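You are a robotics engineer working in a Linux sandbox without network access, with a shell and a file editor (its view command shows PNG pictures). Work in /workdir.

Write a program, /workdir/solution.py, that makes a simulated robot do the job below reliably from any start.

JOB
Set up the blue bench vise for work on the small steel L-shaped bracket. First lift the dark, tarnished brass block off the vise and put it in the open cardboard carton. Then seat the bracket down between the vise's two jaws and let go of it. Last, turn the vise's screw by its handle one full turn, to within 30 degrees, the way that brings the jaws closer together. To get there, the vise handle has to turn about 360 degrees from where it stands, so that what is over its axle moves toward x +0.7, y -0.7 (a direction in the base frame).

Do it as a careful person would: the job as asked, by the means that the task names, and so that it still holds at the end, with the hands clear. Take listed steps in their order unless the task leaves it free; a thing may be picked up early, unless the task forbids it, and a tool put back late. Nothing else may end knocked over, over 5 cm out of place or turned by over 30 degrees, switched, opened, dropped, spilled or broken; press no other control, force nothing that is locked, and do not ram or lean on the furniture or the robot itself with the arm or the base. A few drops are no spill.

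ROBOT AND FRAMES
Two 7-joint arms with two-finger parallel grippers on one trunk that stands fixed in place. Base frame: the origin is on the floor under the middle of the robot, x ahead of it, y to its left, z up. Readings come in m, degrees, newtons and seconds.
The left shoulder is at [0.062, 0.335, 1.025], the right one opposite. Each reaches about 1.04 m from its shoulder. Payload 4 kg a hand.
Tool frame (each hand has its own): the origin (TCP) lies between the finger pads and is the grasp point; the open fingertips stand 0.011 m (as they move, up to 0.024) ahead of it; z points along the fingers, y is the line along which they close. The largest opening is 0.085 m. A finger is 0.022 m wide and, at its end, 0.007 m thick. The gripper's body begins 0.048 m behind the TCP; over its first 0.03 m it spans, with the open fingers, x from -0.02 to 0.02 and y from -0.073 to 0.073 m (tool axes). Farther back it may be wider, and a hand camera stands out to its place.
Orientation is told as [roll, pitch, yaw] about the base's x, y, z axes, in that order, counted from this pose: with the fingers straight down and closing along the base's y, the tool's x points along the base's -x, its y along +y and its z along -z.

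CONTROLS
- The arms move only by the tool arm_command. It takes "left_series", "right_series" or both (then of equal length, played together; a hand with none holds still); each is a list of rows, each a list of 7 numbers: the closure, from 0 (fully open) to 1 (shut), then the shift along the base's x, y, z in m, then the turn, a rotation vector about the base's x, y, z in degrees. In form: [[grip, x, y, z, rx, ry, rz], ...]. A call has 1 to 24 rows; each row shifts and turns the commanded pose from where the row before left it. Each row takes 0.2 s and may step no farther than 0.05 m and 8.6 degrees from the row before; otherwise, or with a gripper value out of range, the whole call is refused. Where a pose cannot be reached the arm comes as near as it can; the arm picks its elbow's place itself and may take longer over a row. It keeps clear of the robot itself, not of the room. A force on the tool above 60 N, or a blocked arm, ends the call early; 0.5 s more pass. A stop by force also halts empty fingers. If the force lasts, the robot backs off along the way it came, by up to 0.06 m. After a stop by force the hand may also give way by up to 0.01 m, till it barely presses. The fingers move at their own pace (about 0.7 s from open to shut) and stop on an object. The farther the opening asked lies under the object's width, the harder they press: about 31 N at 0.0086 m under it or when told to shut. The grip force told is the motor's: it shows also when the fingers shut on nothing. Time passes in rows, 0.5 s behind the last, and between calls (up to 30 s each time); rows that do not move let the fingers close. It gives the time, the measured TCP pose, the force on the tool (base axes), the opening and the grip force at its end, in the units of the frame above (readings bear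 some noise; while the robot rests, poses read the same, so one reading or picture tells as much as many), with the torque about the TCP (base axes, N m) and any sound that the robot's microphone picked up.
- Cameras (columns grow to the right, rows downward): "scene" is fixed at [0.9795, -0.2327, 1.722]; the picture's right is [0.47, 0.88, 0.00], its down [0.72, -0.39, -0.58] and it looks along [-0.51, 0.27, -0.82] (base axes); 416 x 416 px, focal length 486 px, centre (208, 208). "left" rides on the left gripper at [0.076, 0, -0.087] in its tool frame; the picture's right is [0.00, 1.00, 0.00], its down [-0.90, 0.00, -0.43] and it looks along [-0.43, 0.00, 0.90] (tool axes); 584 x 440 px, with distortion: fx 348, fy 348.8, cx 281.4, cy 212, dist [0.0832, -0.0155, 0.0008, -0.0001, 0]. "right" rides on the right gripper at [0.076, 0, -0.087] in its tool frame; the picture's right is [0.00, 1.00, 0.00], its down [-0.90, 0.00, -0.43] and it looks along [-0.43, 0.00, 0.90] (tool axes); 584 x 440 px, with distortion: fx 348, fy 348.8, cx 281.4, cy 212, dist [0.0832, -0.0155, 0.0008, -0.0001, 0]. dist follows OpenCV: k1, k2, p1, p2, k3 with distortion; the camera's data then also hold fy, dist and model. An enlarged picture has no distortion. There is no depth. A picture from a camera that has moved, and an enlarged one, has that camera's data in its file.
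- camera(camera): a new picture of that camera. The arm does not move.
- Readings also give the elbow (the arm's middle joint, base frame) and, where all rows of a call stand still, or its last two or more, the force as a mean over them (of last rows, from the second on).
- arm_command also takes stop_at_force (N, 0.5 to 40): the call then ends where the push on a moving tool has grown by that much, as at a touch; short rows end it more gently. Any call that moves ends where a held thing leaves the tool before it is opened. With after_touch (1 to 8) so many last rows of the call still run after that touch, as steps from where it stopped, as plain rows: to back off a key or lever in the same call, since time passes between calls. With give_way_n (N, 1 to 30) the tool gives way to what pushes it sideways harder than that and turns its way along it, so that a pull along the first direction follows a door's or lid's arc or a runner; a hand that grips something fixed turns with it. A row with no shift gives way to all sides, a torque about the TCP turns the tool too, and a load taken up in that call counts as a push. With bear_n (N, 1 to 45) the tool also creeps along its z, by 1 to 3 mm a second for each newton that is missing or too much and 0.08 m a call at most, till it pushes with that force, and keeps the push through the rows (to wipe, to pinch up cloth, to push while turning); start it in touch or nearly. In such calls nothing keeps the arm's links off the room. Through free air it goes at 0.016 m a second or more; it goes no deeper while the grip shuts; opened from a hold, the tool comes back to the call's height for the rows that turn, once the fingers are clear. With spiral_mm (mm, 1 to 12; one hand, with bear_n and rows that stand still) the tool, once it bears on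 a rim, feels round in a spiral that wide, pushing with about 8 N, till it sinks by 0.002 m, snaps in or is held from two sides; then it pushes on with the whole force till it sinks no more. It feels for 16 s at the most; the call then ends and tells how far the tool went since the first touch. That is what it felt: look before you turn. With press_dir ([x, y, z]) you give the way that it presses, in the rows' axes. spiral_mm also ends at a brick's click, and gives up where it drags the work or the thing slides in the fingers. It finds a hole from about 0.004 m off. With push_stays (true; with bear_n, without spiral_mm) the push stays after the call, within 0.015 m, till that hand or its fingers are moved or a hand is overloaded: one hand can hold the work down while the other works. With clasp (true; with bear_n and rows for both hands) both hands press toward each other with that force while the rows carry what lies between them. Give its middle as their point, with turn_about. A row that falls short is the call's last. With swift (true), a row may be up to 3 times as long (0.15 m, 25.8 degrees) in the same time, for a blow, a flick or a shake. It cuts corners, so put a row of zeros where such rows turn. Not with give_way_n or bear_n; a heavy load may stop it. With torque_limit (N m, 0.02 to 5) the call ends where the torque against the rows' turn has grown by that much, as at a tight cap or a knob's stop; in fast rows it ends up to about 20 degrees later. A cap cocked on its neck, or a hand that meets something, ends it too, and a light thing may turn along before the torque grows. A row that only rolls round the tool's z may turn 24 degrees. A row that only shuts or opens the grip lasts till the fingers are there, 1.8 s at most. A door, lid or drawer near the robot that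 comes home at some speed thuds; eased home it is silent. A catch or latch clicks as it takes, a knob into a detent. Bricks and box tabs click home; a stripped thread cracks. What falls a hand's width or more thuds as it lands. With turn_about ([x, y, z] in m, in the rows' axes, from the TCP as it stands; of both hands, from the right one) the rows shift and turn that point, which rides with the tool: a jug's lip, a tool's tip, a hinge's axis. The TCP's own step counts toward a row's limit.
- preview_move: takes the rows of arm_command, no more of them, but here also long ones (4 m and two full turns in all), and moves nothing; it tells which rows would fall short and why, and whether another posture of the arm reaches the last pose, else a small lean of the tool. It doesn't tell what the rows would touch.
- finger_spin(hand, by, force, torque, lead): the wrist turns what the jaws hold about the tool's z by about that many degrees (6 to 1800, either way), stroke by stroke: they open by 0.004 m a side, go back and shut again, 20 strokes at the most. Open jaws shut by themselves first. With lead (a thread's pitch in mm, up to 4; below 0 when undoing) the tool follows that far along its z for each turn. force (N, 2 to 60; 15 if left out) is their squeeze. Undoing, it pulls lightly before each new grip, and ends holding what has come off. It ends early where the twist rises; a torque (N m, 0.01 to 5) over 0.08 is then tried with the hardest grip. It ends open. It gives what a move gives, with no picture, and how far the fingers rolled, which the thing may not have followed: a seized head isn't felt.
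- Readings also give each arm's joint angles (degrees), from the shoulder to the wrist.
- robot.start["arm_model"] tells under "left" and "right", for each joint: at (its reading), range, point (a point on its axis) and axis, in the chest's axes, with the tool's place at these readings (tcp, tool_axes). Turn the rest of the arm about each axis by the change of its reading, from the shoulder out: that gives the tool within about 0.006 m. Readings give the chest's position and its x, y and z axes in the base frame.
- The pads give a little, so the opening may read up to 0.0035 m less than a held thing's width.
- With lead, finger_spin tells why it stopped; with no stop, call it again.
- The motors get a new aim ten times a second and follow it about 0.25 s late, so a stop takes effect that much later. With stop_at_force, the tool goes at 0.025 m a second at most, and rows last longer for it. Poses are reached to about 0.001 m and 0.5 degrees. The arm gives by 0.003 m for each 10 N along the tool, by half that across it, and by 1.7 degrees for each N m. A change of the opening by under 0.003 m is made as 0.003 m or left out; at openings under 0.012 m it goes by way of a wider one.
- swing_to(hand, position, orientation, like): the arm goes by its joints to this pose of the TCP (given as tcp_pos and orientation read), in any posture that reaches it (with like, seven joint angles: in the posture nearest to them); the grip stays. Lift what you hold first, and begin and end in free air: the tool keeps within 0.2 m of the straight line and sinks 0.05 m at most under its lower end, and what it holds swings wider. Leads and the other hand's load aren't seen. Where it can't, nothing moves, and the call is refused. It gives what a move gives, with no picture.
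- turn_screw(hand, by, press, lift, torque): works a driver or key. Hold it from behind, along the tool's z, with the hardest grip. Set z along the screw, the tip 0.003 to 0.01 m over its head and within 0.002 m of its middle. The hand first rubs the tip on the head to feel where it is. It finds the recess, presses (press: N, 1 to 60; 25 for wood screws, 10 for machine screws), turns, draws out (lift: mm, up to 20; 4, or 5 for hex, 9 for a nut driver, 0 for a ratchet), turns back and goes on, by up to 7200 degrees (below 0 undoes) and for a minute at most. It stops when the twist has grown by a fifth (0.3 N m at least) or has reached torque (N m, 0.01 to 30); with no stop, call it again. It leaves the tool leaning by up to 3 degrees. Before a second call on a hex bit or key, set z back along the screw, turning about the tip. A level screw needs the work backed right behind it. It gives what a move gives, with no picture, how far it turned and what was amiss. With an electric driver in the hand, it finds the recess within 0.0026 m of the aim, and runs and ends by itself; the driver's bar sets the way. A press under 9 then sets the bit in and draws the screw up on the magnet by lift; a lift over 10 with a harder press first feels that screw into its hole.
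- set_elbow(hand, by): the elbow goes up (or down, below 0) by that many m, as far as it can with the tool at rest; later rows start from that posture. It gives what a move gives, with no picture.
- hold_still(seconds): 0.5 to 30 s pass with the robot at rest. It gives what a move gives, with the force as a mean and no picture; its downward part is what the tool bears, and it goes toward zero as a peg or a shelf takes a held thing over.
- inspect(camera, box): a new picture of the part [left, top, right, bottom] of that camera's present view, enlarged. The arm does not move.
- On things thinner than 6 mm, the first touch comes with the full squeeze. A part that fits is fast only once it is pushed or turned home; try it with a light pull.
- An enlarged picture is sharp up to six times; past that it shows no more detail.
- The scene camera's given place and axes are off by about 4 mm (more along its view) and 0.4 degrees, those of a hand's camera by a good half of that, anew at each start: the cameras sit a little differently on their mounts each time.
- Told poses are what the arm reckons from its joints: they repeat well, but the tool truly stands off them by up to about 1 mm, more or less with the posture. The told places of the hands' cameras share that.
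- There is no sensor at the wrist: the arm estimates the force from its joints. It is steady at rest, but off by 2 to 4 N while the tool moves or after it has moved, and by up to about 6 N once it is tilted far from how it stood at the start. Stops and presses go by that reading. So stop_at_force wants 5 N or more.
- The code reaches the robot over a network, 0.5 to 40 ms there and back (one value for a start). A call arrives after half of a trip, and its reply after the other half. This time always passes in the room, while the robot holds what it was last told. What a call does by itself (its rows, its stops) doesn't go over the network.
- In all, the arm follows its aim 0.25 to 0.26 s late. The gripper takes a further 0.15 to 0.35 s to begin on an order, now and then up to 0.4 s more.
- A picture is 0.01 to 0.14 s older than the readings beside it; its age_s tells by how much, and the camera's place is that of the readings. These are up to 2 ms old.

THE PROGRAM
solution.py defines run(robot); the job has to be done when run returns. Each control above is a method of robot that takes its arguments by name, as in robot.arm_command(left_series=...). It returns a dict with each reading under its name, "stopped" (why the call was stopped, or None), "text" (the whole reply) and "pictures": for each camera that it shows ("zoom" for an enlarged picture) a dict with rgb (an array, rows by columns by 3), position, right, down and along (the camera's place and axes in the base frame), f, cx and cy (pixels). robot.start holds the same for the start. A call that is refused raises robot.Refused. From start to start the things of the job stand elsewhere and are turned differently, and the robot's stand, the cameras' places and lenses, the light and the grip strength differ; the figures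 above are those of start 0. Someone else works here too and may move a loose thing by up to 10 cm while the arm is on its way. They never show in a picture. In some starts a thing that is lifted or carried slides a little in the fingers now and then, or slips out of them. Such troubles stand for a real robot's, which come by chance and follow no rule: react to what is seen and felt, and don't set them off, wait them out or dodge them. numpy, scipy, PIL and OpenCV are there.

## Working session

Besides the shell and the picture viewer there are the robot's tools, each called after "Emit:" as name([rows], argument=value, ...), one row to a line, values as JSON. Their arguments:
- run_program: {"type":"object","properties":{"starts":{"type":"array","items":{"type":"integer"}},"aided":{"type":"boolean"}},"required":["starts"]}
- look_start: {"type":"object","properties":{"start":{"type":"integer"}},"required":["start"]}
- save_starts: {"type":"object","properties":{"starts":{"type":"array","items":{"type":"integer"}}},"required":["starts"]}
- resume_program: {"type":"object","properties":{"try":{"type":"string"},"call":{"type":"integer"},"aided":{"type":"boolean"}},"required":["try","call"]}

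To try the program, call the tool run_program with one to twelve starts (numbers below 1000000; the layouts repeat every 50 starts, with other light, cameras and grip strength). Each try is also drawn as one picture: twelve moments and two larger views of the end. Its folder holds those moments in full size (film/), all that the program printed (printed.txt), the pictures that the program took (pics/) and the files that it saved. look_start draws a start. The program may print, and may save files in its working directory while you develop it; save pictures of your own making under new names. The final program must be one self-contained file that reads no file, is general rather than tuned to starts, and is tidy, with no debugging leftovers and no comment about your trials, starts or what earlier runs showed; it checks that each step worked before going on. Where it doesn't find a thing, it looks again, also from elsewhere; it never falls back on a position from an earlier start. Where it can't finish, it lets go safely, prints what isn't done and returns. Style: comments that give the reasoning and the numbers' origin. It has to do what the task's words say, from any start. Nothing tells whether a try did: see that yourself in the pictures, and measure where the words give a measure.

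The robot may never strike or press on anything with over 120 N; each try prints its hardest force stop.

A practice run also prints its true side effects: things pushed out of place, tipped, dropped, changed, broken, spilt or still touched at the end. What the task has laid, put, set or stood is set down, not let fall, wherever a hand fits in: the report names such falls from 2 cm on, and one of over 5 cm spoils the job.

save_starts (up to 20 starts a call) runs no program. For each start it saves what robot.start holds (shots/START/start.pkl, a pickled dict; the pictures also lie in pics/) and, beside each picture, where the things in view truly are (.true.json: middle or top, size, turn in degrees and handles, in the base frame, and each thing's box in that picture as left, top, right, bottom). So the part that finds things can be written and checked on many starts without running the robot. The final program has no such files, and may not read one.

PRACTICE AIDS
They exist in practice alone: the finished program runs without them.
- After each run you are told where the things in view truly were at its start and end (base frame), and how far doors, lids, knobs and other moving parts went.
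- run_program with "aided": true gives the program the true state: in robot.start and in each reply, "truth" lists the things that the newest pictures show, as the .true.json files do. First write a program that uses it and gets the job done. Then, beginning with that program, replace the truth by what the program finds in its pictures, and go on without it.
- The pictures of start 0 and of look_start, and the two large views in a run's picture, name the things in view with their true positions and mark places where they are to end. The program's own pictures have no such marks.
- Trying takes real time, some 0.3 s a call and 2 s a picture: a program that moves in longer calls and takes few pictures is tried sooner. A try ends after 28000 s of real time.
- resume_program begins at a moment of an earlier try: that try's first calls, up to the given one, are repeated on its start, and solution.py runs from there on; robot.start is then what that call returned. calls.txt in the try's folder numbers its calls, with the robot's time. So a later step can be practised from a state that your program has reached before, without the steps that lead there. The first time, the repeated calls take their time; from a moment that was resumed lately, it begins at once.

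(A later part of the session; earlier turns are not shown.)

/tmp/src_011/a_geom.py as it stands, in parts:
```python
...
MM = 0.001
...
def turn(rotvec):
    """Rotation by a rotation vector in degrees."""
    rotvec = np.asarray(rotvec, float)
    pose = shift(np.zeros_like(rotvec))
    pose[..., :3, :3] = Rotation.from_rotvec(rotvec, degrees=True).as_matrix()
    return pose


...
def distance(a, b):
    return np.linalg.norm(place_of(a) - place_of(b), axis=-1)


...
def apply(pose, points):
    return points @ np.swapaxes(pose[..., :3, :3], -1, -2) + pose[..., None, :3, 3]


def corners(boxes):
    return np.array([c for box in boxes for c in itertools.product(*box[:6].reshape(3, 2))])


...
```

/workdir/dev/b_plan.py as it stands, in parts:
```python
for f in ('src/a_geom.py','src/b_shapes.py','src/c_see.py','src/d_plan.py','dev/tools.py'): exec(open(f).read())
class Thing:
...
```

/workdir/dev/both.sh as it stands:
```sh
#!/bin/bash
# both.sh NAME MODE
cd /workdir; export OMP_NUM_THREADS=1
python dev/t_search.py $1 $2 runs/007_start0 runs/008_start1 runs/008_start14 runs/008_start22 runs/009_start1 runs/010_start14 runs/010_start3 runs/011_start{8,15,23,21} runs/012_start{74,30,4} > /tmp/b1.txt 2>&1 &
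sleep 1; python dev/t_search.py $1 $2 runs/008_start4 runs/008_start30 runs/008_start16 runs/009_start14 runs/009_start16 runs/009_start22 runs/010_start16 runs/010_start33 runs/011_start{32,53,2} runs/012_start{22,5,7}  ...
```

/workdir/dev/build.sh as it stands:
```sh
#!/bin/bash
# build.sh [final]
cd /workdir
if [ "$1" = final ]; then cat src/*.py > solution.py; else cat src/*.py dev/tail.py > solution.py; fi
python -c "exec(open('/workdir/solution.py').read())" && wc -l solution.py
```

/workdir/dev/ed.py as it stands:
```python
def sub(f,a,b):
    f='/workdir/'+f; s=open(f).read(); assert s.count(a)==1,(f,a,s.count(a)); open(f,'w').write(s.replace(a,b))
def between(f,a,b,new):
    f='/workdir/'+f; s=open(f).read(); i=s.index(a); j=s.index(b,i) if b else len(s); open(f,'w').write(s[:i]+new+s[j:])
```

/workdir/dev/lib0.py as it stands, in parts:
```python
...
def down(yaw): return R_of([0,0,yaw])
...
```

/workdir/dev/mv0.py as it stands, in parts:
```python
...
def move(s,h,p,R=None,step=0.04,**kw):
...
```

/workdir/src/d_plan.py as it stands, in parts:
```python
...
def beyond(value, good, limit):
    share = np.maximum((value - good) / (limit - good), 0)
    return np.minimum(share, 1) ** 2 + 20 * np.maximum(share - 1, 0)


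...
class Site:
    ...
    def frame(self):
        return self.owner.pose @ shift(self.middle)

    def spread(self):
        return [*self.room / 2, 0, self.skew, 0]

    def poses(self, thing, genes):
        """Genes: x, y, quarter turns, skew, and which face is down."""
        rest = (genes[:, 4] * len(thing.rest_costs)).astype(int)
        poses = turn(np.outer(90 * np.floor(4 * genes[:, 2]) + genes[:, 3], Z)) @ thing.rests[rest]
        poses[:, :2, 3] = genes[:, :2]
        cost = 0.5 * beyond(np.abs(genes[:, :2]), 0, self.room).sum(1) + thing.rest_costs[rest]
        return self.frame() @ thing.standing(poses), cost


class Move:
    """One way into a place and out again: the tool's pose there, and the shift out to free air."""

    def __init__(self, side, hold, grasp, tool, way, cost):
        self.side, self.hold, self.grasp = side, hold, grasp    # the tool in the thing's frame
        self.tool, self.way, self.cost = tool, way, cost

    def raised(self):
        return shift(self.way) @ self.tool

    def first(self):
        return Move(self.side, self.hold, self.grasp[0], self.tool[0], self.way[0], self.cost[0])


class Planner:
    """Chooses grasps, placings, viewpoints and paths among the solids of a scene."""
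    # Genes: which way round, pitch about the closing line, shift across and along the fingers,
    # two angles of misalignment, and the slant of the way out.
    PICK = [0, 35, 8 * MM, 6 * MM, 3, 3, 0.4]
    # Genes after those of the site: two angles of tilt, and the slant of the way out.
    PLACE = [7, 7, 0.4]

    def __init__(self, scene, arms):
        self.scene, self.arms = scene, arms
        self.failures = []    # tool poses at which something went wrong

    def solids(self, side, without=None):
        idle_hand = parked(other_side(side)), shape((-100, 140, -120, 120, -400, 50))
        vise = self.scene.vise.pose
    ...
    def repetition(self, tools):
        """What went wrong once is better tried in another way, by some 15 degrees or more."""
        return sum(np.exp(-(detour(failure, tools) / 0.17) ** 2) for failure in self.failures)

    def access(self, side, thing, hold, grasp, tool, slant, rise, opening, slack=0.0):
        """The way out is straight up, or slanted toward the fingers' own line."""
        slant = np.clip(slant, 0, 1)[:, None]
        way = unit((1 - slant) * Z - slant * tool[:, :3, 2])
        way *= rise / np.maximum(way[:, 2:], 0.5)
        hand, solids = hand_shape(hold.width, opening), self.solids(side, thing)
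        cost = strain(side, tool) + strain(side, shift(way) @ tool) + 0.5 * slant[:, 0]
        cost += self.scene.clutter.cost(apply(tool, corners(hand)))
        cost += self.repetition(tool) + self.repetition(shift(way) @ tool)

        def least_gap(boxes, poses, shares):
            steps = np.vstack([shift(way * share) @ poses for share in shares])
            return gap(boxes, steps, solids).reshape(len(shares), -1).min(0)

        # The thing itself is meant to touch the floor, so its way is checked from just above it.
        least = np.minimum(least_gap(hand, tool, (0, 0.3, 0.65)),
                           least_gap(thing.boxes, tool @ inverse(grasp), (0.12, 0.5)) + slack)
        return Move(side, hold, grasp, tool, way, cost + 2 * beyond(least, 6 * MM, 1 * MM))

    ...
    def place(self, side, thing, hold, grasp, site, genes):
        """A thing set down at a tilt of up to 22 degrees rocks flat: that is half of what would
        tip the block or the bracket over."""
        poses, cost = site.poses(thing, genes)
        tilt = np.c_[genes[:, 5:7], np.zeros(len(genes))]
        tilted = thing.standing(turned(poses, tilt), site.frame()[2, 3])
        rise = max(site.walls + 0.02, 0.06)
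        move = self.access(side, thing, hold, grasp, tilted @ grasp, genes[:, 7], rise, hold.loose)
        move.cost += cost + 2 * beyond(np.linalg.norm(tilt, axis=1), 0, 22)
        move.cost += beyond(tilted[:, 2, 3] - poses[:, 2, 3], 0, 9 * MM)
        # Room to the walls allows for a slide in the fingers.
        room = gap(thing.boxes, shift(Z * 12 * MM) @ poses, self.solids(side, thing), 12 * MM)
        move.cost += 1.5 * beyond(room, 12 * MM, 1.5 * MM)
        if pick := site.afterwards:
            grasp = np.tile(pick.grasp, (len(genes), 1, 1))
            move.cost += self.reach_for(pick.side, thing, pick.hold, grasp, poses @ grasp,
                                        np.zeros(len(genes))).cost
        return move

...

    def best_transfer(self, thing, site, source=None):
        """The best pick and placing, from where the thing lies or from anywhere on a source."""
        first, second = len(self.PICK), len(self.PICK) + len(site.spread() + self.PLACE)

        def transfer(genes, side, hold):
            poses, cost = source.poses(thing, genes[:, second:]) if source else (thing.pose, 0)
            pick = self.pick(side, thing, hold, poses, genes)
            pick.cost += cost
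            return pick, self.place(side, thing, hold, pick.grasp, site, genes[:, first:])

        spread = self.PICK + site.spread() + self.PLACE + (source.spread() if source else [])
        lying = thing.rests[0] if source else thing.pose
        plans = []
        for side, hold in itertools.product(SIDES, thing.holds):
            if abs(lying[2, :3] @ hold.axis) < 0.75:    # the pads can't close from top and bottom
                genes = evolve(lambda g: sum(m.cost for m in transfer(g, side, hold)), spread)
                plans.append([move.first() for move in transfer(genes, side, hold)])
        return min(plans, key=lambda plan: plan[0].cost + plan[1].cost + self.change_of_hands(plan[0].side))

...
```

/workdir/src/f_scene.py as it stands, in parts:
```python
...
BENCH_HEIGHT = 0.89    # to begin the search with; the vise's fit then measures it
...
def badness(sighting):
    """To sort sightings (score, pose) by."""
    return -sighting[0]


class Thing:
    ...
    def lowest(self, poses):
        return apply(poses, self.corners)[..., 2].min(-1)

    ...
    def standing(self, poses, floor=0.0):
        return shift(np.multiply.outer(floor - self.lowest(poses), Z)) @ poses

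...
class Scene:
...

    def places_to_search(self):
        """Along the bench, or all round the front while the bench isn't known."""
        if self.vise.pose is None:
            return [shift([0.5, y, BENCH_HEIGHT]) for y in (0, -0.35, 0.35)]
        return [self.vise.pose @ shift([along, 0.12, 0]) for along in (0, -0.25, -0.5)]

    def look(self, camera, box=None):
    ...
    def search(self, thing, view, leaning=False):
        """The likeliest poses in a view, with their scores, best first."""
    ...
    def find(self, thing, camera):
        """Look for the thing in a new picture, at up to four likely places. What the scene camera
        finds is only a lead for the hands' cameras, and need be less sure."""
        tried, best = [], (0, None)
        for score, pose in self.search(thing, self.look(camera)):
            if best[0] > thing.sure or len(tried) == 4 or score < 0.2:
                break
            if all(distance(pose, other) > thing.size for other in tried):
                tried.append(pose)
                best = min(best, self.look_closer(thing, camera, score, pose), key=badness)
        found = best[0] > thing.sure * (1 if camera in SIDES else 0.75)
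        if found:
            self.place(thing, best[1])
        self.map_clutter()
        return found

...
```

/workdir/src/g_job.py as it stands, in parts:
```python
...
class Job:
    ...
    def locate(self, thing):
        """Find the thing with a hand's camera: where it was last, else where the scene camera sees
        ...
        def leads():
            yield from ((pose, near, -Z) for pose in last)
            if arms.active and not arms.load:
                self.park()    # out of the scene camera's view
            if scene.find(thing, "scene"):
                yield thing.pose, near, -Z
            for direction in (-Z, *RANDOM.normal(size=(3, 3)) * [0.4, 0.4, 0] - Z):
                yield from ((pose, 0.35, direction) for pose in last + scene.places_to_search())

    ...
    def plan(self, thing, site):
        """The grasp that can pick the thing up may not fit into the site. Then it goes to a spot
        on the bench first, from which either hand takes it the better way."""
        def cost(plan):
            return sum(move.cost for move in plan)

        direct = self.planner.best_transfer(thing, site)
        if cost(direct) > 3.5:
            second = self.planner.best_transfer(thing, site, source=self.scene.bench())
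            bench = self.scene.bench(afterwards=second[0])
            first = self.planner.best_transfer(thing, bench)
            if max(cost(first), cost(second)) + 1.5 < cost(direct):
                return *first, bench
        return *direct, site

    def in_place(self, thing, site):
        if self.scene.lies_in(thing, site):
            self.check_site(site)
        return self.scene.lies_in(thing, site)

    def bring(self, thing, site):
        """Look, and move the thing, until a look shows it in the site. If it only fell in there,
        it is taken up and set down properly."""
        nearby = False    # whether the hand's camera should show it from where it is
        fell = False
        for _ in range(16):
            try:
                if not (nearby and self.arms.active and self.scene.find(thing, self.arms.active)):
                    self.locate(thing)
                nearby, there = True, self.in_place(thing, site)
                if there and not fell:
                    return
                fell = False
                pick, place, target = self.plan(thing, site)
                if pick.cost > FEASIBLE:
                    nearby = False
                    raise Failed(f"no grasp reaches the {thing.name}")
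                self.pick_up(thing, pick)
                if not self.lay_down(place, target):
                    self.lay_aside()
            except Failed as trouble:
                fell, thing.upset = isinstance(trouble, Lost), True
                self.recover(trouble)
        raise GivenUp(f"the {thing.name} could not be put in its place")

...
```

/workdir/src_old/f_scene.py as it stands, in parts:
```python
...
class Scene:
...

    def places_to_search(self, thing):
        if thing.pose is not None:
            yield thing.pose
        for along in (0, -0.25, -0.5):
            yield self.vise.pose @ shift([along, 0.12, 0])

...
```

```bash
cd /workdir && export OMP_NUM_THREADS=1; sed -i 's/^sleep 1; python/sleep 1; python/' dev/both.sh; (T=0.85 dev/both.sh bracket asked > /tmp/br.txt 2>&1 &) ; sleep 2; cat > /tmp/e.py <<'EOF'
exec(open('dev/ed.py').read())
sub('src/d_plan.py','+ 20 * np.maximum(share - 1, 0)','+ 50 * np.maximum(share - 1, 0)')
between('src/d_plan.py','''    def spread(self):''','''class Move:''','''    def spread(self):
        return [*self.room / 2, 0, self.skew]

    def poses(self, thing, rest, genes):
        """Rest tells which face is down. Genes: x, y, quarter turns, and skew."""
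        poses = turn(np.outer(90 * np.floor(4 * genes[:, 2]) + genes[:, 3], Z)) @ thing.rests[rest]
        poses[:, :2, 3] = np.clip(genes[:, :2], -self.room, self.room)
        cost = 0.5 * beyond(np.abs(genes[:, :2]), 0, self.room).sum(1)
        return self.frame() @ thing.standing(poses), cost


''')
sub('src/d_plan.py','''    # Genes after those of the site: two angles of tilt, and the slant of the way out.
    PLACE = [7, 7, 0.4]''','''    # Genes after those of the site: which face is down, two angles of tilt, and the slant.
    PLACE = [0, 7, 7, 0.4]''')
sub('src/d_plan.py','''        poses, cost = site.poses(thing, genes)
''','''        rest = (genes[:, 4] * len(thing.rest_costs)).astype(int)
        poses, cost = site.poses(thing, rest, genes)
''')
sub('src/d_plan.py','''        move.cost += cost + 2 * beyond(np.linalg.norm(tilt, axis=1), 0, 22)
''','''        move.cost += cost + thing.rest_costs[rest] + 2 * beyond(np.linalg.norm(tilt, axis=1), 0, 22)
''')
sub('src/d_plan.py','''        cost += self.scene.clutter.cost(apply(tool, corners(hand)))
        cost += self.repetition(tool)''','''        cost += self.scene.clutter.cost(apply(tool, corners(hand)))
        cost += self.repetition(tool)''')
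sub('src/d_plan.py','''        move.cost += 1.5 * beyond(room, 12 * MM, 1.5 * MM)
''','''        move.cost += 1.5 * beyond(room, 12 * MM, 1.5 * MM)
        move.cost += self.scene.clutter.cost(apply(poses, np.r_[thing.corners, thing.corners / 3]))
''')
sub('src/d_plan.py','''    def best_transfer(self, thing, site, source=None):
        """The best pick and placing, from where the thing lies or from anywhere on a source."""''','''    def best_transfer(self, thing, site, source=None, rest=0):
        """The best pick and placing, from where the thing lies, or from anywhere on a source site
        with a given face down."""''')
sub('src/d_plan.py','source.poses(thing, genes[:, second:])','source.poses(thing, rest, genes[:, second:])')
sub('src/d_plan.py','thing.rests[0] if source','thing.rests[rest] if source')
between('src/g_job.py','''        direct = self.planner.best_transfer(thing, site)''','''    def in_place(''','''        best, target = self.planner.best_transfer(thing, site), site
        least = cost(best) - 2    # each lift is a chance to drop it, so a second one must pay well
        for rest in range(len(thing.rest_costs)):
            if least > 3:
                second = self.planner.best_transfer(thing, site, self.scene.bench(), rest)
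                bench = self.scene.bench(afterwards=second[0])
                first = self.planner.best_transfer(thing, bench)
                if max(cost(first), cost(second)) < least:
                    best, target, least = first, bench, max(cost(first), cost(second))
        return *best, target

''')
sub('src/f_scene.py','''    def places_to_search(self):
        """Along the bench, or all round the front while the bench isn't known."""
        if self.vise.pose is None:''','''    def places_to_search(self, thing):
        """For the vise all round the front; for the rest along the bench that it stands on."""
        if thing is self.vise:''')
sub('src/g_job.py','last + scene.places_to_search())','last + scene.places_to_search(thing))')
sub('src/f_scene.py','''        tried, best = [], (0, None)
        for score, pose in self.search(thing, self.look(camera)):
''','''        def rank(sighting):    # the vise's own steel makes look-alikes, so the bench comes first
            return badness(sighting) * (0.85 if thing.lowest(sighting[1]) > BENCH_HEIGHT + 0.04 else 1)

        tried, best = [], (0, None)
        for score, pose in sorted(self.search(thing, self.look(camera)), key=rank):
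''')
sub('src/g_job.py','''    def in_place(''','''    def check_neighbours(self, thing):
        """A thing that fell may have knocked others aside."""
        for other in (self.scene.carton, self.scene.block, self.scene.bracket):
            near = other.pose is not None and 0 < distance(other.pose, thing.pose) < 0.15
            if near and not self.scene.find(other, self.arms.active):
                self.locate(other)

    def in_place(''')
sub('src/g_job.py','''                nearby, there = True, self.in_place(thing, site)
                if there and not fell:
                    return
                fell = False
''','''                nearby = True
                if fell:
                    self.check_neighbours(thing)
                elif self.in_place(thing, site):
                    return
                fell = False
''')
EOF
python /tmp/e.py; dev/build.sh; sed -n '/def bring/,/^    # The screw/p' src/g_job.py; sleep 500; cat /tmp/br.txt
```

```text
1668 solution.py
    def bring(self, thing, site):
        """Look, and move the thing, until a look shows it in the site. If it only fell in there,
        it is taken up and set down properly."""
        nearby = False    # whether the hand's camera should show it from where it is
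        fell = False
        for _ in range(16):
            try:
                if not (nearby and self.arms.active and self.scene.find(thing, self.arms.active)):
                    self.locate(thing)
                nearby = True
                if fell:
                    self.check_neighbours(thing)
                elif self.in_place(thing, site):
                    return
                fell = False
                pick, place, target = self.plan(thing, site)
                if pick.cost > FEASIBLE:
                    nearby = False
                    raise Failed(f"no grasp reaches the {thing.name}")
                self.pick_up(thing, pick)
                if not self.lay_down(place, target):
                    self.lay_aside()
            except Failed as trouble:
                fell, thing.upset = isinstance(trouble, Lost), True
                self.recover(trouble)
        raise GivenUp(f"the {thing.name} could not be put in its place")

    # The screw
```

```bash
cd /workdir && export OMP_NUM_THREADS=1; cat > /tmp/e.py <<'EOF'
exec(open('dev/ed.py').read())
between('src/f_scene.py','''        def rank(sighting):''','''        tried, best = []''','''        def rank(sighting):    # the vise's own steel resembles the bracket, so the bench comes first
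            raised = thing is self.bracket and thing.lowest(sighting[1]) > BENCH_HEIGHT + 0.04
            return badness(sighting) * (0.85 if raised else 1)

''')
EOF
python /tmp/e.py; dev/build.sh; sleep 120; cat /tmp/br.txt | grep -v "_scene\|_left\|_right"; pgrep -f t_search
```

```text
1669 solution.py
5428
```

```bash
cd /workdir && sleep 60; pgrep -f t_search; cat /tmp/br.txt | grep -v "_scene\|_left\|_right"
```

```text
5428
```

```bash
cd /workdir && for i in $(seq 50); do pgrep -f t_search >/dev/null || break; sleep 10; done; cat /tmp/br.txt | grep -v "_scene\|_left\|_right"
```

```text
008_start1/060_zoom        vis 1.0 d 26 good 0.97 ( 2.2   0) near 0.85 bad 0.45 1.3s !!
008_start22/063_zoom       vis 0.0 d109 good 0.00            near 0.00 bad 0.67 4.0s !!
008_start22/138_zoom       vis 1.0 d 20 good 0.98 ( 2.1   0) near 0.88 bad 0.71 2.0s !!
010_start14/058_zoom       vis 1.0 d 27 good 0.99 ( 1.9   0) near 0.87 bad 0.44 1.5s !!
010_start14/102_zoom       vis 1.0 d 27 good 0.98 ( 1.7   0) near 0.87 bad 0.26 1.5s !!
011_start8/123_zoom        vis 1.0 d 27 good 0.98 ( 2.4   1) near 0.88 bad 0.70 1.3s !!
011_start15/066_zoom       vis 0.0 d 19 good 0.00            near 0.00 bad 0.59 1.7s !!
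011_start15/070_zoom       vis 0.1 d 19 good 0.00            near 0.00 bad 0.59 1.6s !!
011_start23/096_zoom       vis 1.0 d 27 good 0.99 ( 1.5   0) near 0.86 bad 0.65 1.8s !!
011_start23/102_zoom       vis 1.0 d 20 good 0.97 ( 1.7   1) near 0.85 bad 0.65 1.6s !!
011_start23/120_zoom       vis 1.0 d 20 good 0.95 ( 1.6   0) near 0.88 bad 0.54 1.8s !!
011_start23/150_zoom       vis 1.0 d 20 good 0.98 ( 2.4   1) near 0.93 bad 0.73 2.1s !!
011_start21/026_zoom       vis 0.0 d 43 good 0.00            near 0.00 bad 0.61 2.0s !!
011_start21/030_zoom       vis 0.0 d 43 good 0.00            near 0.00 bad 0.62 2.1s !!
011_start21/073_zoom       vis 0.0 d 91 good 0.00            near 0.00 bad 0.52 1.8s !!
011_start21/134_zoom       vis 1.0 d 20 good 0.97 ( 2.1   1) near 0.89 bad 0.72 2.0s !!
012_start74/024_zoom       vis 0.0 d 41 good 0.00            near 0.00 bad 0.76 1.5s !!
012_start30/021_zoom       vis 0.0 d 37 good 0.00            near 0.00 bad 0.78 1.8s !!
012_start30/067_zoom       vis 0.0 d 46 good 0.00            near 0.00 bad 0.54 1.7s !!
012_start30/069_zoom       vis 0.0 d 46 good 0.00            near 0.00 bad 0.65 1.5s !!
012_start30/071_zoom       vis 0.0 d 46 good 0.00            near 0.00 bad 0.59 2.0s !!
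012_start30/076_zoom       vis 0.0 d140 good 0.00            near 0.00 bad 0.55 3.6s !!
012_start30/077_zoom       vis 0.0 d140 good 0.00            near 0.00 bad 0.61 4.1s !!
012_start30/080_zoom       vis 0.0 d140 good 0.00            near 0.00 bad 0.57 3.0s !!
012_start30/085_zoom       vis 0.0 d 44 good 0.00            near 0.00 bad 0.71 2.0s !!
012_start30/087_zoom       vis 0.0 d 44 good 0.00            near 0.00 bad 0.69 1.8s !!
012_start30/089_zoom       vis 0.0 d 44 good 0.00            near 0.00 bad 0.63 1.7s !!
012_start30/091_zoom       vis 0.0 d 44 good 0.00            near 0.00 bad 0.71 1.4s !!
012_start30/097_zoom       vis 0.0 d 52 good 0.00            near 0.00 bad 0.66 2.1s !!
012_start30/098_zoom       vis 0.0 d 52 good 0.00            near 0.00 bad 0.80 2.2s !!
012_start30/100_zoom       vis 0.0 d 52 good 0.00            near 0.00 bad 0.61 2.0s !!
012_start30/102_zoom       vis 0.0 d 52 good 0.00            near 0.00 bad 0.65 2.2s !!
scene full n 7 good q0/10/50 [0.   0.   0.55] near q90/100 [0.45 0.46] bad q90/100 [0.69 0.74]
scene zoom n 15 good q0/10/50 [0.87 0.88 0.91] near q90/100 [0.65 0.67] bad q90/100 [0.59 0.67]
hand full n 96 good q0/10/50 [0.   0.71 0.8 ] near q90/100 [0.79 0.84] bad q90/100 [0.6  0.74]
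hand zoom n 114 good q0/10/50 [0.68 0.94 0.96] near q90/100 [0.84 0.93] bad q90/100 [0.67 0.8 ]
008_start4/131_zoom        vis 1.0 d 20 good 0.96 ( 1.3   0) near 0.87 bad 0.55 1.4s !!
008_start30/063_zoom       vis 0.0 d 37 good 0.00            near 0.00 bad 0.60 1.4s !!
008_start30/064_zoom       vis 0.0 d 37 good 0.00            near 0.00 bad 0.53 1.3s !!
008_start30/065_zoom       vis 0.0 d 37 good 0.00            near 0.00 bad 0.64 1.5s !!
008_start16/063_zoom       vis 1.0 d 27 good 0.98 ( 2.6   0) near 0.85 bad 0.48 1.8s !!
009_start14/016_zoom       vis 0.0 d 86 good 0.00            near 0.00 bad 0.54 2.7s !!
009_start14/019_zoom       vis 0.0 d 86 good 0.00            near 0.00 bad 0.58 2.1s !!
009_start14/090_zoom       vis 0.0 d 40 good 0.00            near 0.00 bad 0.57 2.1s !!
009_start16/017_zoom       vis 0.0 d 86 good 0.00            near 0.00 bad 0.53 4.9s !!
009_start16/075_zoom       vis 1.0 d 27 good 0.98 ( 2.9   0) near 0.86 bad 0.01 1.8s !!
009_start22/018_zoom       vis 0.0 d109 good 0.00            near 0.00 bad 0.52 2.3s !!
009_start22/019_zoom       vis 0.0 d109 good 0.00            near 0.00 bad 0.54 2.4s !!
009_start22/154_zoom       vis 1.0 d 20 good 0.97 ( 2.7   0) near 0.86 bad 0.66 2.1s !!
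010_start16/021_zoom       vis 0.0 d 58 good 0.00            near 0.00 bad 0.52 2.0s !!
010_start16/023_zoom       vis 0.0 d 58 good 0.00            near 0.00 bad 0.52 1.7s !!
010_start16/067_zoom       vis 1.0 d 26 good 0.98 ( 3.2   0) near 0.86 bad 0.04 1.7s !!
010_start16/127_zoom       vis 1.0 d 20 good 0.97 ( 3.0   1) near 0.89 bad 0.74 2.0s !!
010_start33/058_zoom       vis 1.0 d 27 good 0.99 ( 1.9   0) near 0.88 bad 0.62 1.3s !!
011_start32/025_zoom       vis 0.0 d 45 good 0.00            near 0.00 bad 0.62 1.4s !!
011_start32/027_zoom       vis 0.0 d 45 good 0.00            near 0.00 bad 0.67 1.5s !!
011_start32/092_zoom       vis 0.0 d100 good 0.00            near 0.00 bad 0.64 1.6s !!
011_start32/093_zoom       vis 0.0 d100 good 0.00            near 0.00 bad 0.64 1.9s !!
011_start32/094_zoom       vis 0.0 d100 good 0.00            near 0.00 bad 0.64 1.5s !!
011_start32/153_zoom       vis 1.0 d 20 good 0.98 ( 0.1   0) near 0.87 bad 0.85 1.8s !!
011_start2/024_zoom        vis 0.0 d 36 good 0.00            near 0.00 bad 0.57 1.8s !!
011_start2/025_zoom        vis 0.0 d 36 good 0.00            near 0.00 bad 0.56 2.1s !!
011_start2/070_zoom        vis 1.0 d 27 good 0.98 ( 2.7   0) near 0.86 bad 0.05 1.6s !!
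012_start22/157_zoom       vis 1.0 d 20 good 0.97 ( 2.0   0) near 0.86 bad 0.80 2.3s !!
012_start5/094_zoom        vis 1.0 d 27 good 0.99 ( 3.0   0) near 0.88 bad 0.55 1.6s !!
012_start5/146_zoom        vis 1.0 d 20 good 0.98 ( 0.9   0) near 0.91 bad 0.72 2.1s !!
012_start7/023_zoom        vis 0.0 d 36 good 0.00            near 0.00 bad 0.55 1.8s !!
012_start7/085_zoom        vis 1.0 d 27 good 0.98 ( 1.6   1) near 0.85 bad 0.47 1.4s !!
scene full n 7 good q0/10/50 [0.   0.26 0.55] near q90/100 [0.52 0.53] bad q90/100 [0.69 0.74]
scene zoom n 21 good q0/10/50 [0.87 0.88 0.9 ] near q90/100 [0.48 0.82] bad q90/100 [0.64 0.64]
hand full n 111 good q0/10/50 [0.   0.67 0.8 ] near q90/100 [0.77 0.84] bad q90/100 [0.6  0.74]
hand zoom n 128 good q0/10/50 [0.91 0.94 0.97] near q90/100 [0.85 0.91] bad q90/100 [0.63 0.85]
```

```bash
cd /workdir && export OMP_NUM_THREADS=1; grep -h "bracket in.*\(left\|right\) zoom [0-9]" runs/01[012]*/debug.txt | grep -v "0.9[0-9] err" | awk '{gsub(/[][]/," "); for(i=1;i<=NF;i++) if($i=="err") {x=$(i+1);y=$(i+2); if (x*x+y*y<40) print}}' | cut -c1-120; grep -l "zoom.* 0.7[0-9] err \[ *-\?[0-3]\.[0-9] \+-\?[0-3]\." runs/01[012]*/debug.txt
```

```text
  search bracket in #58 right zoom 1.0s 0.89 err   0.7  2.  -0.2    0.   0.  -0.9  tilt0 up  0. 0. 1. 
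  search bracket in #62 right zoom 1.0s 0.69 err   -0.4  -3.7 -11.3   -133.1   22.3   -0.5  tilt0 up   0.  -0.7 -0.7 
  search bracket in #69 right zoom 1.2s 0.88 err   0.9  1.4 -0.2    0.   0.  -0.9  tilt0 up  0. 0. 1. 
  search bracket in #101 right zoom 1.3s 0.88 err  -0.8  1.5 -0.2   0.  0.  0.1  tilt0 up  0. 0. 1. 
  search bracket in #52 right zoom 1.0s 0.86 err  -1.6  2.2 -1.8    0.   0.  -0.1  tilt0 up  0. 0. 1. 
  search bracket in #49 left zoom 1.0s 0.80 err   0.5 -0.5 -0.3    0.   0.  -0.8  tilt0 up  0. 0. 1. 
  search bracket in #17 right zoom 1.3s 0.74 err  -2.2 -1.5 -2.2    0.   0.  -1.1  tilt0 up  0. 0. 1. 
  search bracket in #47 right zoom 1.1s 0.89 err  -0.6 -2.1 -2.2    0.   0.  -0.3  tilt0 up  0. 0. 1. 
  search bracket in #93 right zoom 1.3s 0.82 err  -1.  -2.4 -2.2   89.7  6.7  0.4  tilt90 up  0. 0. 1. 
  search bracket in #21 right zoom 1.3s 0.66 err   0.4 -0.8 -1.    0.  0.  0.9  tilt0 up  0. 0. 1. 
  search bracket in #95 left zoom 1.4s 0.85 err   0.   0.6 -1.4    0.   0.  -0.2  tilt0 up  0. 0. 1. 
  search bracket in #104 right zoom 1.3s 0.87 err   0.  -0.9 -1.4   0.  0.  0.6  tilt0 up  0. 0. 1. 
  search bracket in #210 left zoom 1.3s 0.89 err  -0.4  2.  -1.    0.  0.  0.3  tilt0 up  0. 0. 1. 
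  search bracket in #239 left zoom 1.3s 0.87 err  -0.3  1.7 -1.     0.   0.  -0.6  tilt0 up  0. 0. 1. 
  search bracket in #275 left zoom 1.1s 0.89 err  -0.7  1.4 -1.    0. 0. 0.  tilt0 up  0. 0. 1. 
  search bracket in #294 left zoom 1.4s 0.89 err  -0.8  1.4 -1.     0.   0.  -0.5  tilt0 up  0. 0. 1. 
  search bracket in #322 left zoom 1.4s 0.87 err  -1.2  2.  -1.     0.   0.  -0.7  tilt0 up  0. 0. 1. 
  search bracket in #389 left zoom 1.3s 0.88 err  -1.  2. -1.   0.  0.  0.5  tilt0 up  0. 0. 1. 
  search bracket in #393 left zoom 1.3s 0.89 err  -1.   1.8 -1.     0.   0.  -0.1  tilt0 up  0. 0. 1. 
  search bracket in #103 left zoom 1.1s 0.82 err   0.7 -1.1 -1.7   0.  0.  0.4  tilt0 up  0. 0. 1. 
  search bracket in #119 left zoom 1.1s 0.74 err  -1.5 -1.6 -1.7   0.  0.  1.6  tilt0 up  0. 0. 1. 
  search bracket in #113 right zoom 1.3s 0.88 err   0.4  2.  -0.1   0. 0. 0.  tilt0 up  0. 0. 1. 
runs/011_start15/debug.txt
runs/011_start24/debug.txt
runs/011_start8/debug.txt
runs/012_start5/debug.txt
```

```bash
cd /workdir && export OMP_NUM_THREADS=1; (ALL=1 python dev/t_search.py bracket asked runs/011_start8 runs/012_start4 & ALL=1 python dev/t_search.py bracket asked runs/011_start15 runs/011_start21; wait) | grep zoom | grep -v "good 0.9\|good 0.00"
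```

```text
011_start15/020_zoom       vis 1.0 d 31 good 0.86 ( 3.5   1) near 0.54 bad 0.29 1.5s 
011_start8/128_zoom        vis 1.0 d 18 good 0.82 ( 2.1   0) near 0.77 bad 0.63 1.4s 
011_start8/146_zoom        vis 1.0 d 17 good 0.68 ( 2.8   1) near 0.34 bad 0.24 1.3s 
hand zoom n 10 good q0/10/50 [0.68 0.8  0.96] near q90/100 [0.83 0.88] bad q90/100 [0.65 0.7 ]
011_start15/118_zoom       vis 1.0 d 18 good 0.76 ( 3.4  90) near 0.56 bad 0.48 1.6s 
011_start21/027_zoom       vis 0.4 d 43 good 0.66 ( 1.3   1) near 0.38 bad 0.23 1.2s 
scene zoom n 2 good q0/10/50 [0.91 0.91 0.91] near q90/100 [0.39 0.43] bad q90/100 [0.48 0.52]
hand zoom n 21 good q0/10/50 [0.76 0.86 0.96] near q90/100 [0.82 0.89] bad q90/100 [0.61 0.72]
```

```bash
cd /workdir; wc -l src/*.py; cat src/f_scene.py
```

```text
  157 src/a_geom.py
   88 src/b_shapes.py
  192 src/c_see.py
  323 src/d_plan.py
  122 src/e_arms.py
  331 src/f_scene.py
  361 src/g_job.py
 1574 total


# ---------------------------------------------------------------- the scene

BENCH_HEIGHT = 0.89    # to begin the search with; the vise's fit then measures it
WOOD = np.array([0.68, 0.16, 4.75])    # the bench's tint in neutral light
# Ranges of tint relative to the bench's, so that the light and the camera's cast cancel out.
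BROWN = (-0.22, 0.3), (-0.15, 0.14), (-9, 9)
STEEL_BLUE = (-1.5, -0.8), (-0.2, 0.2), (-9, 9)
OLIVE = (-0.5, 0.4), (0.18, 0.55), (-9, 9)
SILVER = (-0.85, -0.4), (-0.25, 0.02), (-0.4, 9)
BLACK = (-0.8, -0.35), (-0.3, 0), (-9, -0.45)


def badness(sighting):
    """To sort sightings (score, pose) by."""
    return -sighting[0]


class Thing:
    """A thing's shape and colour, the step of the search for it, the score that no look-alike
    reaches, the ways it can lie (rotation vectors; rest_costs for those it may be laid in), the
    turns that leave it the same, and where it was last seen."""

    def __init__(self, name, boxes, colour=None, step=None, sure=None, rests=(0 * Z,),
                 rest_costs=(), same=(), holds=()):
        self.name, self.boxes, self.colour = name, boxes, colour
        self.step, self.sure, self.holds = step, sure, holds
        self.rests, self.rest_costs = turn(rests), np.array(rest_costs, float)
        self.same = turn([0 * Z, *same])
        self.corners = corners(boxes)
        self.size = np.linalg.norm(np.ptp(self.corners, axis=0))
        self.outline = Outline(boxes, self.size / 25)
        self.skin, self.normals = skin(boxes, self.size / 12)
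        self.pose = None
        self.upset = False    # after a mishap it may lean on something, or lie on the carton's rim

    def leans(self):
        """Ways of leaning, 20 degrees apart on a golden-angle spiral, without those that look the
        same as another."""
        k = np.arange(100)
        leans = (turn(np.outer(np.degrees(np.arccos(1 - (k + 0.5) / 50)), X))
                 @ turn(np.outer(137.5 * k, Z)))
        return leans[((leans[:, None] @ self.same)[..., 2, :3] @ [1, 2, 3]).argmax(1) == 0]

    def lowest(self, poses):
        return apply(poses, self.corners)[..., 2].min(-1)

    def tops(self, view, pose):
        """Points of the upward faces that the view shows. Only these have the thing's own colour:
        the others lie in shade, or mirror the bench."""
        points = self.skin[self.normals @ pose[2, :3] > 0.5]
        return points[~hidden(view.eye, apply(pose, points), [(pose, self.boxes)])]

    def standing(self, poses, floor=0.0):
        return shift(np.multiply.outer(floor - self.lowest(poses), Z)) @ poses

    def apart(self, a, b):
        """How far the corners lie apart between two poses, at the most."""
        spans = apply(a @ self.same, self.corners) - apply(b, self.corners)
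        return np.linalg.norm(spans, axis=-1).max(-1).min()

    def settle(self, pose):
        """Of the poses that look the same, keep the most upright, then the nearest to the last."""
        poses = pose @ self.same
        turning = 0 if self.pose is None else detour(self.pose, poses)
        self.pose = poses[np.argmax(poses[:, 2, 2] + 0.5 * poses[:, 2, 0] - 0.1 * turning)]


class Clutter:
    """How high anything else on the bench may stand. A line of sight that ends on bare wood has
    passed through empty air, and nothing here overhangs empty air by much."""
    CELL = 6 * MM
    LEVELS = np.array([4, 15, 30, 45, 65, 90, 120, 160, 200, 250]) * MM

    def __init__(self, frame):
        self.frame = frame @ shift([-1.0, -0.02, 0])
        self.cells = apply(self.frame, grid(np.arange(240) * self.CELL, np.arange(95) * self.CELL,
                                            self.LEVELS))
        self.unknown = np.ones(len(self.cells), bool)
        self.heights = np.zeros((240, 95), np.float32)

    def update(self, view, solids):
        # Closing the mask passes over paint spots and screw heads.
        width = 1 + 2 * round(0.008 * view.f / (view.eye[2] - self.frame[2, 3]))
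        bare = cv2.morphologyEx(view.mask(BROWN), cv2.MORPH_CLOSE, np.ones((width, width)))
        clear = self.unknown & (view.sample(bare, self.cells) > 0)
        clear[clear] = ~hidden(view.eye, self.cells[clear], solids)
        self.unknown &= ~clear
        count = np.cumprod(self.unknown.reshape(-1, len(self.LEVELS)), 1).sum(1)
        heights = np.r_[0, self.LEVELS[1:], self.LEVELS[-1]][count]
        # The solids are planned round exactly, so they don't count here.
        floor = self.cells[::len(self.LEVELS)]
        for pose, boxes in solids:
            heights[inside(boxes + np.array([-10, 10, -10, 10, -200, 200, 0]) * MM,
                           apply(inverse(pose), floor))] = 0
        self.heights = cv2.dilate(heights.reshape(240, 95).astype(np.float32), np.ones((3, 3)))

    def cost(self, points):
        """It levels off under FEASIBLE, as the heights are only upper bounds."""
        local = apply(inverse(self.frame), points).astype(np.float32)
        heights = cv2.remap(self.heights, local[..., 1] / self.CELL, local[..., 0] / self.CELL,
                            cv2.INTER_LINEAR)
        depth = np.minimum(heights - local[..., 2], heights / 2).max(1)
        return 4 * np.tanh(np.maximum(depth, 0) / 0.02)


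class Scene:
    """What the cameras have shown."""

    def __init__(self, arms):
        self.arms = arms
        self.vise = Thing("vise", np.vstack([VISE_BODY, VISE_SLIDE]), STEEL_BLUE, 10 * MM, 0.44)
        self.crank = Thing("crank", CRANK)
        self.carton = Thing("carton", CARTON, BROWN, 10 * MM, 0.58, same=[180 * Z])
        flips = [180 * unit(v) for v in (X, Z, X + Z, X - Z)]
        self.block = Thing("block", BLOCK, OLIVE, 6 * MM, 0.55, [0 * X, 90 * X], [0],
                           [90 * Y, 180 * Y, 270 * Y, *flips], BLOCK_HOLDS)
        self.bracket = Thing("bracket", BRACKET, SILVER, 3 * MM, 0.72, [0 * X, -90 * Y, -135 * X],
                             [0, 1.5], [180 * unit(Y + Z)], BRACKET_HOLDS)
        self.in_carton = Site(self.carton, CARTON_FLOOR * Z, (0.04, 0.02), 6, CARTON_TOP)
        self.in_vise = Site(self.vise, BEAM_TOP * Z, (0.006, 0.012), 20, JAW_TOP - BEAM_TOP)
        self.clutter = Clutter(np.eye(4))
        self.wood = {}       # the bench's tint in each camera
        self.view = None     # the newest whole picture

    def solids(self, without=None):
        things = [self.vise, self.crank, self.carton, self.block, self.bracket]
        return [(t.pose, t.boxes) for t in things if t is not without and t.pose is not None]

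    def bench(self, afterwards=None):
        """The bench between the vise and the carton, behind the front of the vise's base plate."""
        along = (inverse(self.vise.pose) @ self.carton.pose)[0, 3]
        room = max(abs(along) / 2, 0.1), 0.09
        return Site(self.vise, (along / 2, 0.11, 0), room, 45, 0, afterwards)

    def lies_in(self, thing, site):
        """On the site's floor; in the vise also flat on a face, within 10 degrees."""
        pose = inverse(site.frame()) @ thing.pose
        floor = (0.055, 0.035) if site is self.in_carton else (0.015, 0.015)
        return ((np.abs(pose[:2, 3]) < floor).all() and abs(thing.lowest(pose)) < 8 * MM
                and (site is self.in_carton or np.abs(pose[2, :3]).max() > 0.985))

    def places_to_search(self, thing):
        """For the vise all round the front; for the rest along the bench that it stands on."""
        if thing is self.vise:
            return [shift([0.5, y, BENCH_HEIGHT]) for y in (0, -0.35, 0.35)]
        return [self.vise.pose @ shift([along, 0.12, 0]) for along in (0, -0.25, -0.5)]

    def look(self, camera, box=None):
        view = self.arms.view(camera, box)
        woody = (np.abs(view.tint - WOOD) < [0.33, 0.2, 1]).all(2)
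        if box is None and woody.mean() > 0.12:
            self.wood[camera] = np.median(view.tint[woody], axis=0)
        view.tint -= self.wood.get(camera, WOOD)
        if box is None:
            self.view = view
        return view

    def map_clutter(self):
        if self.vise.pose is not None:
            load = self.arms.load
            self.clutter.update(self.view, self.solids(load and load.thing))

    def floors(self, thing):
        """Points that the thing might stand on."""
        def level(frame, x0, x1, y0, y1, z):
            return apply(frame, grid(np.arange(x0, x1, thing.step), np.arange(y0, y1, thing.step), [z]))

        if thing is self.vise:
            return level(np.eye(4), -0.3, 1.2, -1.1, 1.1, BENCH_HEIGHT)
        vise = self.vise.pose
        spots = [level(vise, -0.9, 0.11, -0.04, 0.4, 0)]
        if thing.holds:
            spots += [level(vise, -0.05, 0.05, -0.05, 0.05, JAW_TOP),
                      level(vise, -0.03, 0.031, 0.055, 0.1, PILLAR_TOP),
                      level(vise, -0.015, 0.016, -0.085, 0.02, BEAM_TOP),
                      level(vise, -0.055, 0.056, -0.01, 0.11, PLATE_TOP)]
            if self.carton.pose is not None:
                spots += [level(self.carton.pose, -0.06, 0.06, -0.04, 0.04, z)
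                          for z in (CARTON_FLOOR, CARTON_TOP)[:1 + thing.upset]]
        return np.vstack(spots)

    def others(self, thing):
        """The solids that can hide the thing or be in its way."""
        return [] if thing is self.vise else self.solids(thing)

    def foreign(self, thing, view):
        """Where the picture shows neither wood nor a known solid. The bracket has little of that
        round it, unlike the shiny parts of tools, which resemble it. The other things have no such
        doubles, so for them this is empty."""
        image = (1 - view.mask(BROWN)) * (thing is self.bracket)
        return view.blank(image, self.others(thing) + view.cover)

    def score(self, thing, view, pose, least=0.8):
        """Edges where the outline is, the thing's colour within it, and nothing foreign round it."""
        others = self.others(thing) + view.cover
        edges = match(thing.outline, view, pose[None], 0.6 * MM, others, least)[0]
        tops = apply(pose, thing.tops(view, pose))
        tops = tops[view.shows(tops) & ~hidden(view.eye, tops, others)]
        within = view.sample(view.mask(thing.colour), tops).sum() / max(len(tops), 1)
        around = view.rim(self.foreign(thing, view), apply(pose, thing.corners), 3 * MM)
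        return edges * min(1, 0.2 + 1.3 * within) * np.clip(1.3 - 1.6 * around, 0, 1)

    def candidates(self, thing, view, rests):
        """Rough poses, best first: these ways of lying, on the spots that have the thing's colour."""
        coloured, others = view.mask(thing.colour), self.others(thing) + view.cover
        spots = self.floors(thing)
        middles = spots + Z * np.ptp(thing.corners[:, 2]) * 0.4
        within = np.maximum(*(view.ring(coloured, middles, r * thing.size) for r in (0.15, 0.3)))
        alone = 1 - view.ring(self.foreign(thing, view), middles, 0.6 * thing.size)
        order = np.argsort(-np.minimum(0.6 + within, 1) * alone)
        order = order[within[order] > 0.15]
        order = order[~hidden(view.eye, middles[order], others if thing.holds else [])][:4500]
        spots, weights = spots[order], np.minimum(0.3 + alone[order], 1)
        # Spots in one tile are seen from about the same side, so the same edges show.
        tiles = np.unique((unit(spots - view.eye) * 4).round(), axis=0, return_inverse=True)[1]
        found = []
        for tile, rest, yaw in itertools.product(np.unique(tiles), rests, range(0, 360, 10)):
            poses = shift(spots[tiles == tile]) @ thing.standing(turn(Z * yaw) @ rest)
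            scores = match(thing.outline, view, poses, thing.step * 0.4, least=0.8)
            tops = view.sample(coloured, apply(poses, thing.tops(view, poses[len(poses) // 2])))
            scores *= 0.6 + 0.4 * tops.sum(1) / max(tops.shape[1], 1)
            scores *= weights[tiles == tile]
            found += [(scores[i], poses[i]) for i in np.argsort(scores)[-12:]]
        return [pose for _, pose in sorted(found, key=lambda pair: -pair[0])[:1500]]

    def search(self, thing, view, leaning=False):
        """The likeliest poses in a view, with their scores, best first."""
        others = self.others(thing) + view.cover
        # Only the vise rules a place out; a loose thing may not be where it was last seen.
        fixed = [(self.vise.pose, self.vise.boxes)] if thing is not self.vise else []

        def clearance(pose, solids):
            return gap(thing.boxes, pose[None], solids)[0]

        def refined(pose):
            slides, spins = [X, Y, Z] if thing is self.vise else [X, Y], [Z]
            if leaning:    # a move along the line of sight shows least, so it takes longer steps
                sight = unit(place_of(pose) - view.eye)
                slides, spins = [*view.axes[:2], 2 * sight], [X, Y, Z]
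            return refine(thing.outline, view, pose, slides, spins, thing.step * 0.4, others)

        guesses = []
        for pose in self.candidates(thing, view, thing.leans() if leaning else thing.rests):
            if (len(guesses) < 48 and all(thing.apart(pose, g) > 1.5 * thing.step for g in guesses)
                    and clearance(pose, fixed) > -4 * MM - thing.step):
                guesses.append(pose)
        poses = [pose for pose in map(refined, guesses) if clearance(pose, fixed) > -4 * MM]
        # A leaning thing has to touch something. With three more freedoms it also fits better by
        # chance, so its shortfall from a perfect match counts about threefold.
        if leaning:
            poses = [pose for pose in poses if clearance(pose, others) < 4 * MM]
        return sorted(((self.score(thing, view, pose) ** (3 if leaning else 1), pose)
                       for pose in poses), key=badness)

    def look_closer(self, thing, camera, score, pose):
        """Enlarge a sighting that shows small. An upset thing that matches poorly lying flat may
        be leaning."""
        view = self.view
        span = thing.size * view.f / np.linalg.norm(place_of(pose) - view.eye)
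        sightings = [(score, pose)]
        if span < 130:
            half = max(0.9 * span, 35)
            middle = np.clip(view.project(place_of(pose)), half, view.size - half)
            view = self.look(camera, np.r_[middle - half, middle + half].round().astype(int).tolist())
            sightings = self.search(thing, view) or [(0, pose)]
        if thing.upset and camera in SIDES and sightings[0][0] < 0.8:
            sightings += self.search(thing, view, leaning=True)
        return min(sightings, key=badness)

    def find(self, thing, camera):
        """Look for the thing in a new picture, at up to four likely places. What the scene camera
        finds is only a lead for the hands' cameras, and need be less sure."""
        def rank(sighting):    # the vise's own steel resembles the bracket, so the bench comes first
            raised = thing is self.bracket and thing.lowest(sighting[1]) > BENCH_HEIGHT + 0.04
            return badness(sighting) * (0.85 if raised else 1)

        tried, best = [], (0, None)
        for score, pose in sorted(self.search(thing, self.look(camera)), key=rank):
            if best[0] > thing.sure or len(tried) == 4 or score < 0.2:
                break
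            if all(distance(pose, other) > thing.size for other in tried):
                tried.append(pose)
                best = min(best, self.look_closer(thing, camera, score, pose), key=badness)
        found = best[0] > thing.sure * (1 if camera in SIDES else 0.75)
        if found:
            self.place(thing, best[1])
        self.map_clutter()
        return found

    def place(self, thing, pose):
        if thing is self.vise:
            if thing.pose is None:
                self.clutter = Clutter(pose)
            self.crank.pose = crank_poses(pose, 0)
        thing.settle(pose)

    def confirm(self, thing):
        """Touch up the place of a thing of which the newest picture shows only a part. It is still
        there if it matches passably, and nowhere else better."""
        view = self.view
        pose = refine(thing.outline, view, thing.pose, [X, Y], [], 2 * MM,
                      self.others(thing) + view.cover)
        rivals = [score for score, p in self.search(thing, view) if thing.apart(p, pose) > 8 * MM]
        there = self.score(thing, view, pose, 0.5) > max([0.35, *rivals])
        if there:
            self.place(thing, pose)
        return there

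    def find_crank(self, camera, expected, doubt):
        """The crank's angle within doubt of the expected one, or None if it doesn't show. The bar
        is alike at both ends; the black knob tells them apart."""
        view, vise, crank = self.look(camera), self.vise.pose, self.crank
        others, axle = self.others(crank) + view.cover, vise[:3, 1]
        black, knob = view.mask(BLACK), KNOB + np.outer(np.arange(-10, 21, 5) * MM, Y)

        def score(pose, tolerance):
            return (match(crank.outline, view, pose[None], tolerance, others)[0]
                    * (0.6 + 0.4 * view.sample(black, apply(pose, knob)).mean()))

        poses = sorted(crank_poses(vise, expected + np.arange(-doubt, doubt, 4.0)),
                       key=lambda pose: -score(pose, 3 * MM))
        # Sliding across the view takes up the error of the vise's place.
        pose = max((refine(crank.outline, view, pose, view.axes[:2], [axle], 2 * MM, others)
                    for pose in poses[:10]), key=lambda pose: score(pose, 0.6 * MM))
        if score(pose, 0.6 * MM) < 0.3:
            return None
        angle = expected + rotvec_between(crank_poses(vise, expected), pose) @ axle
        crank.pose = crank_poses(vise, angle)
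        return angle
```

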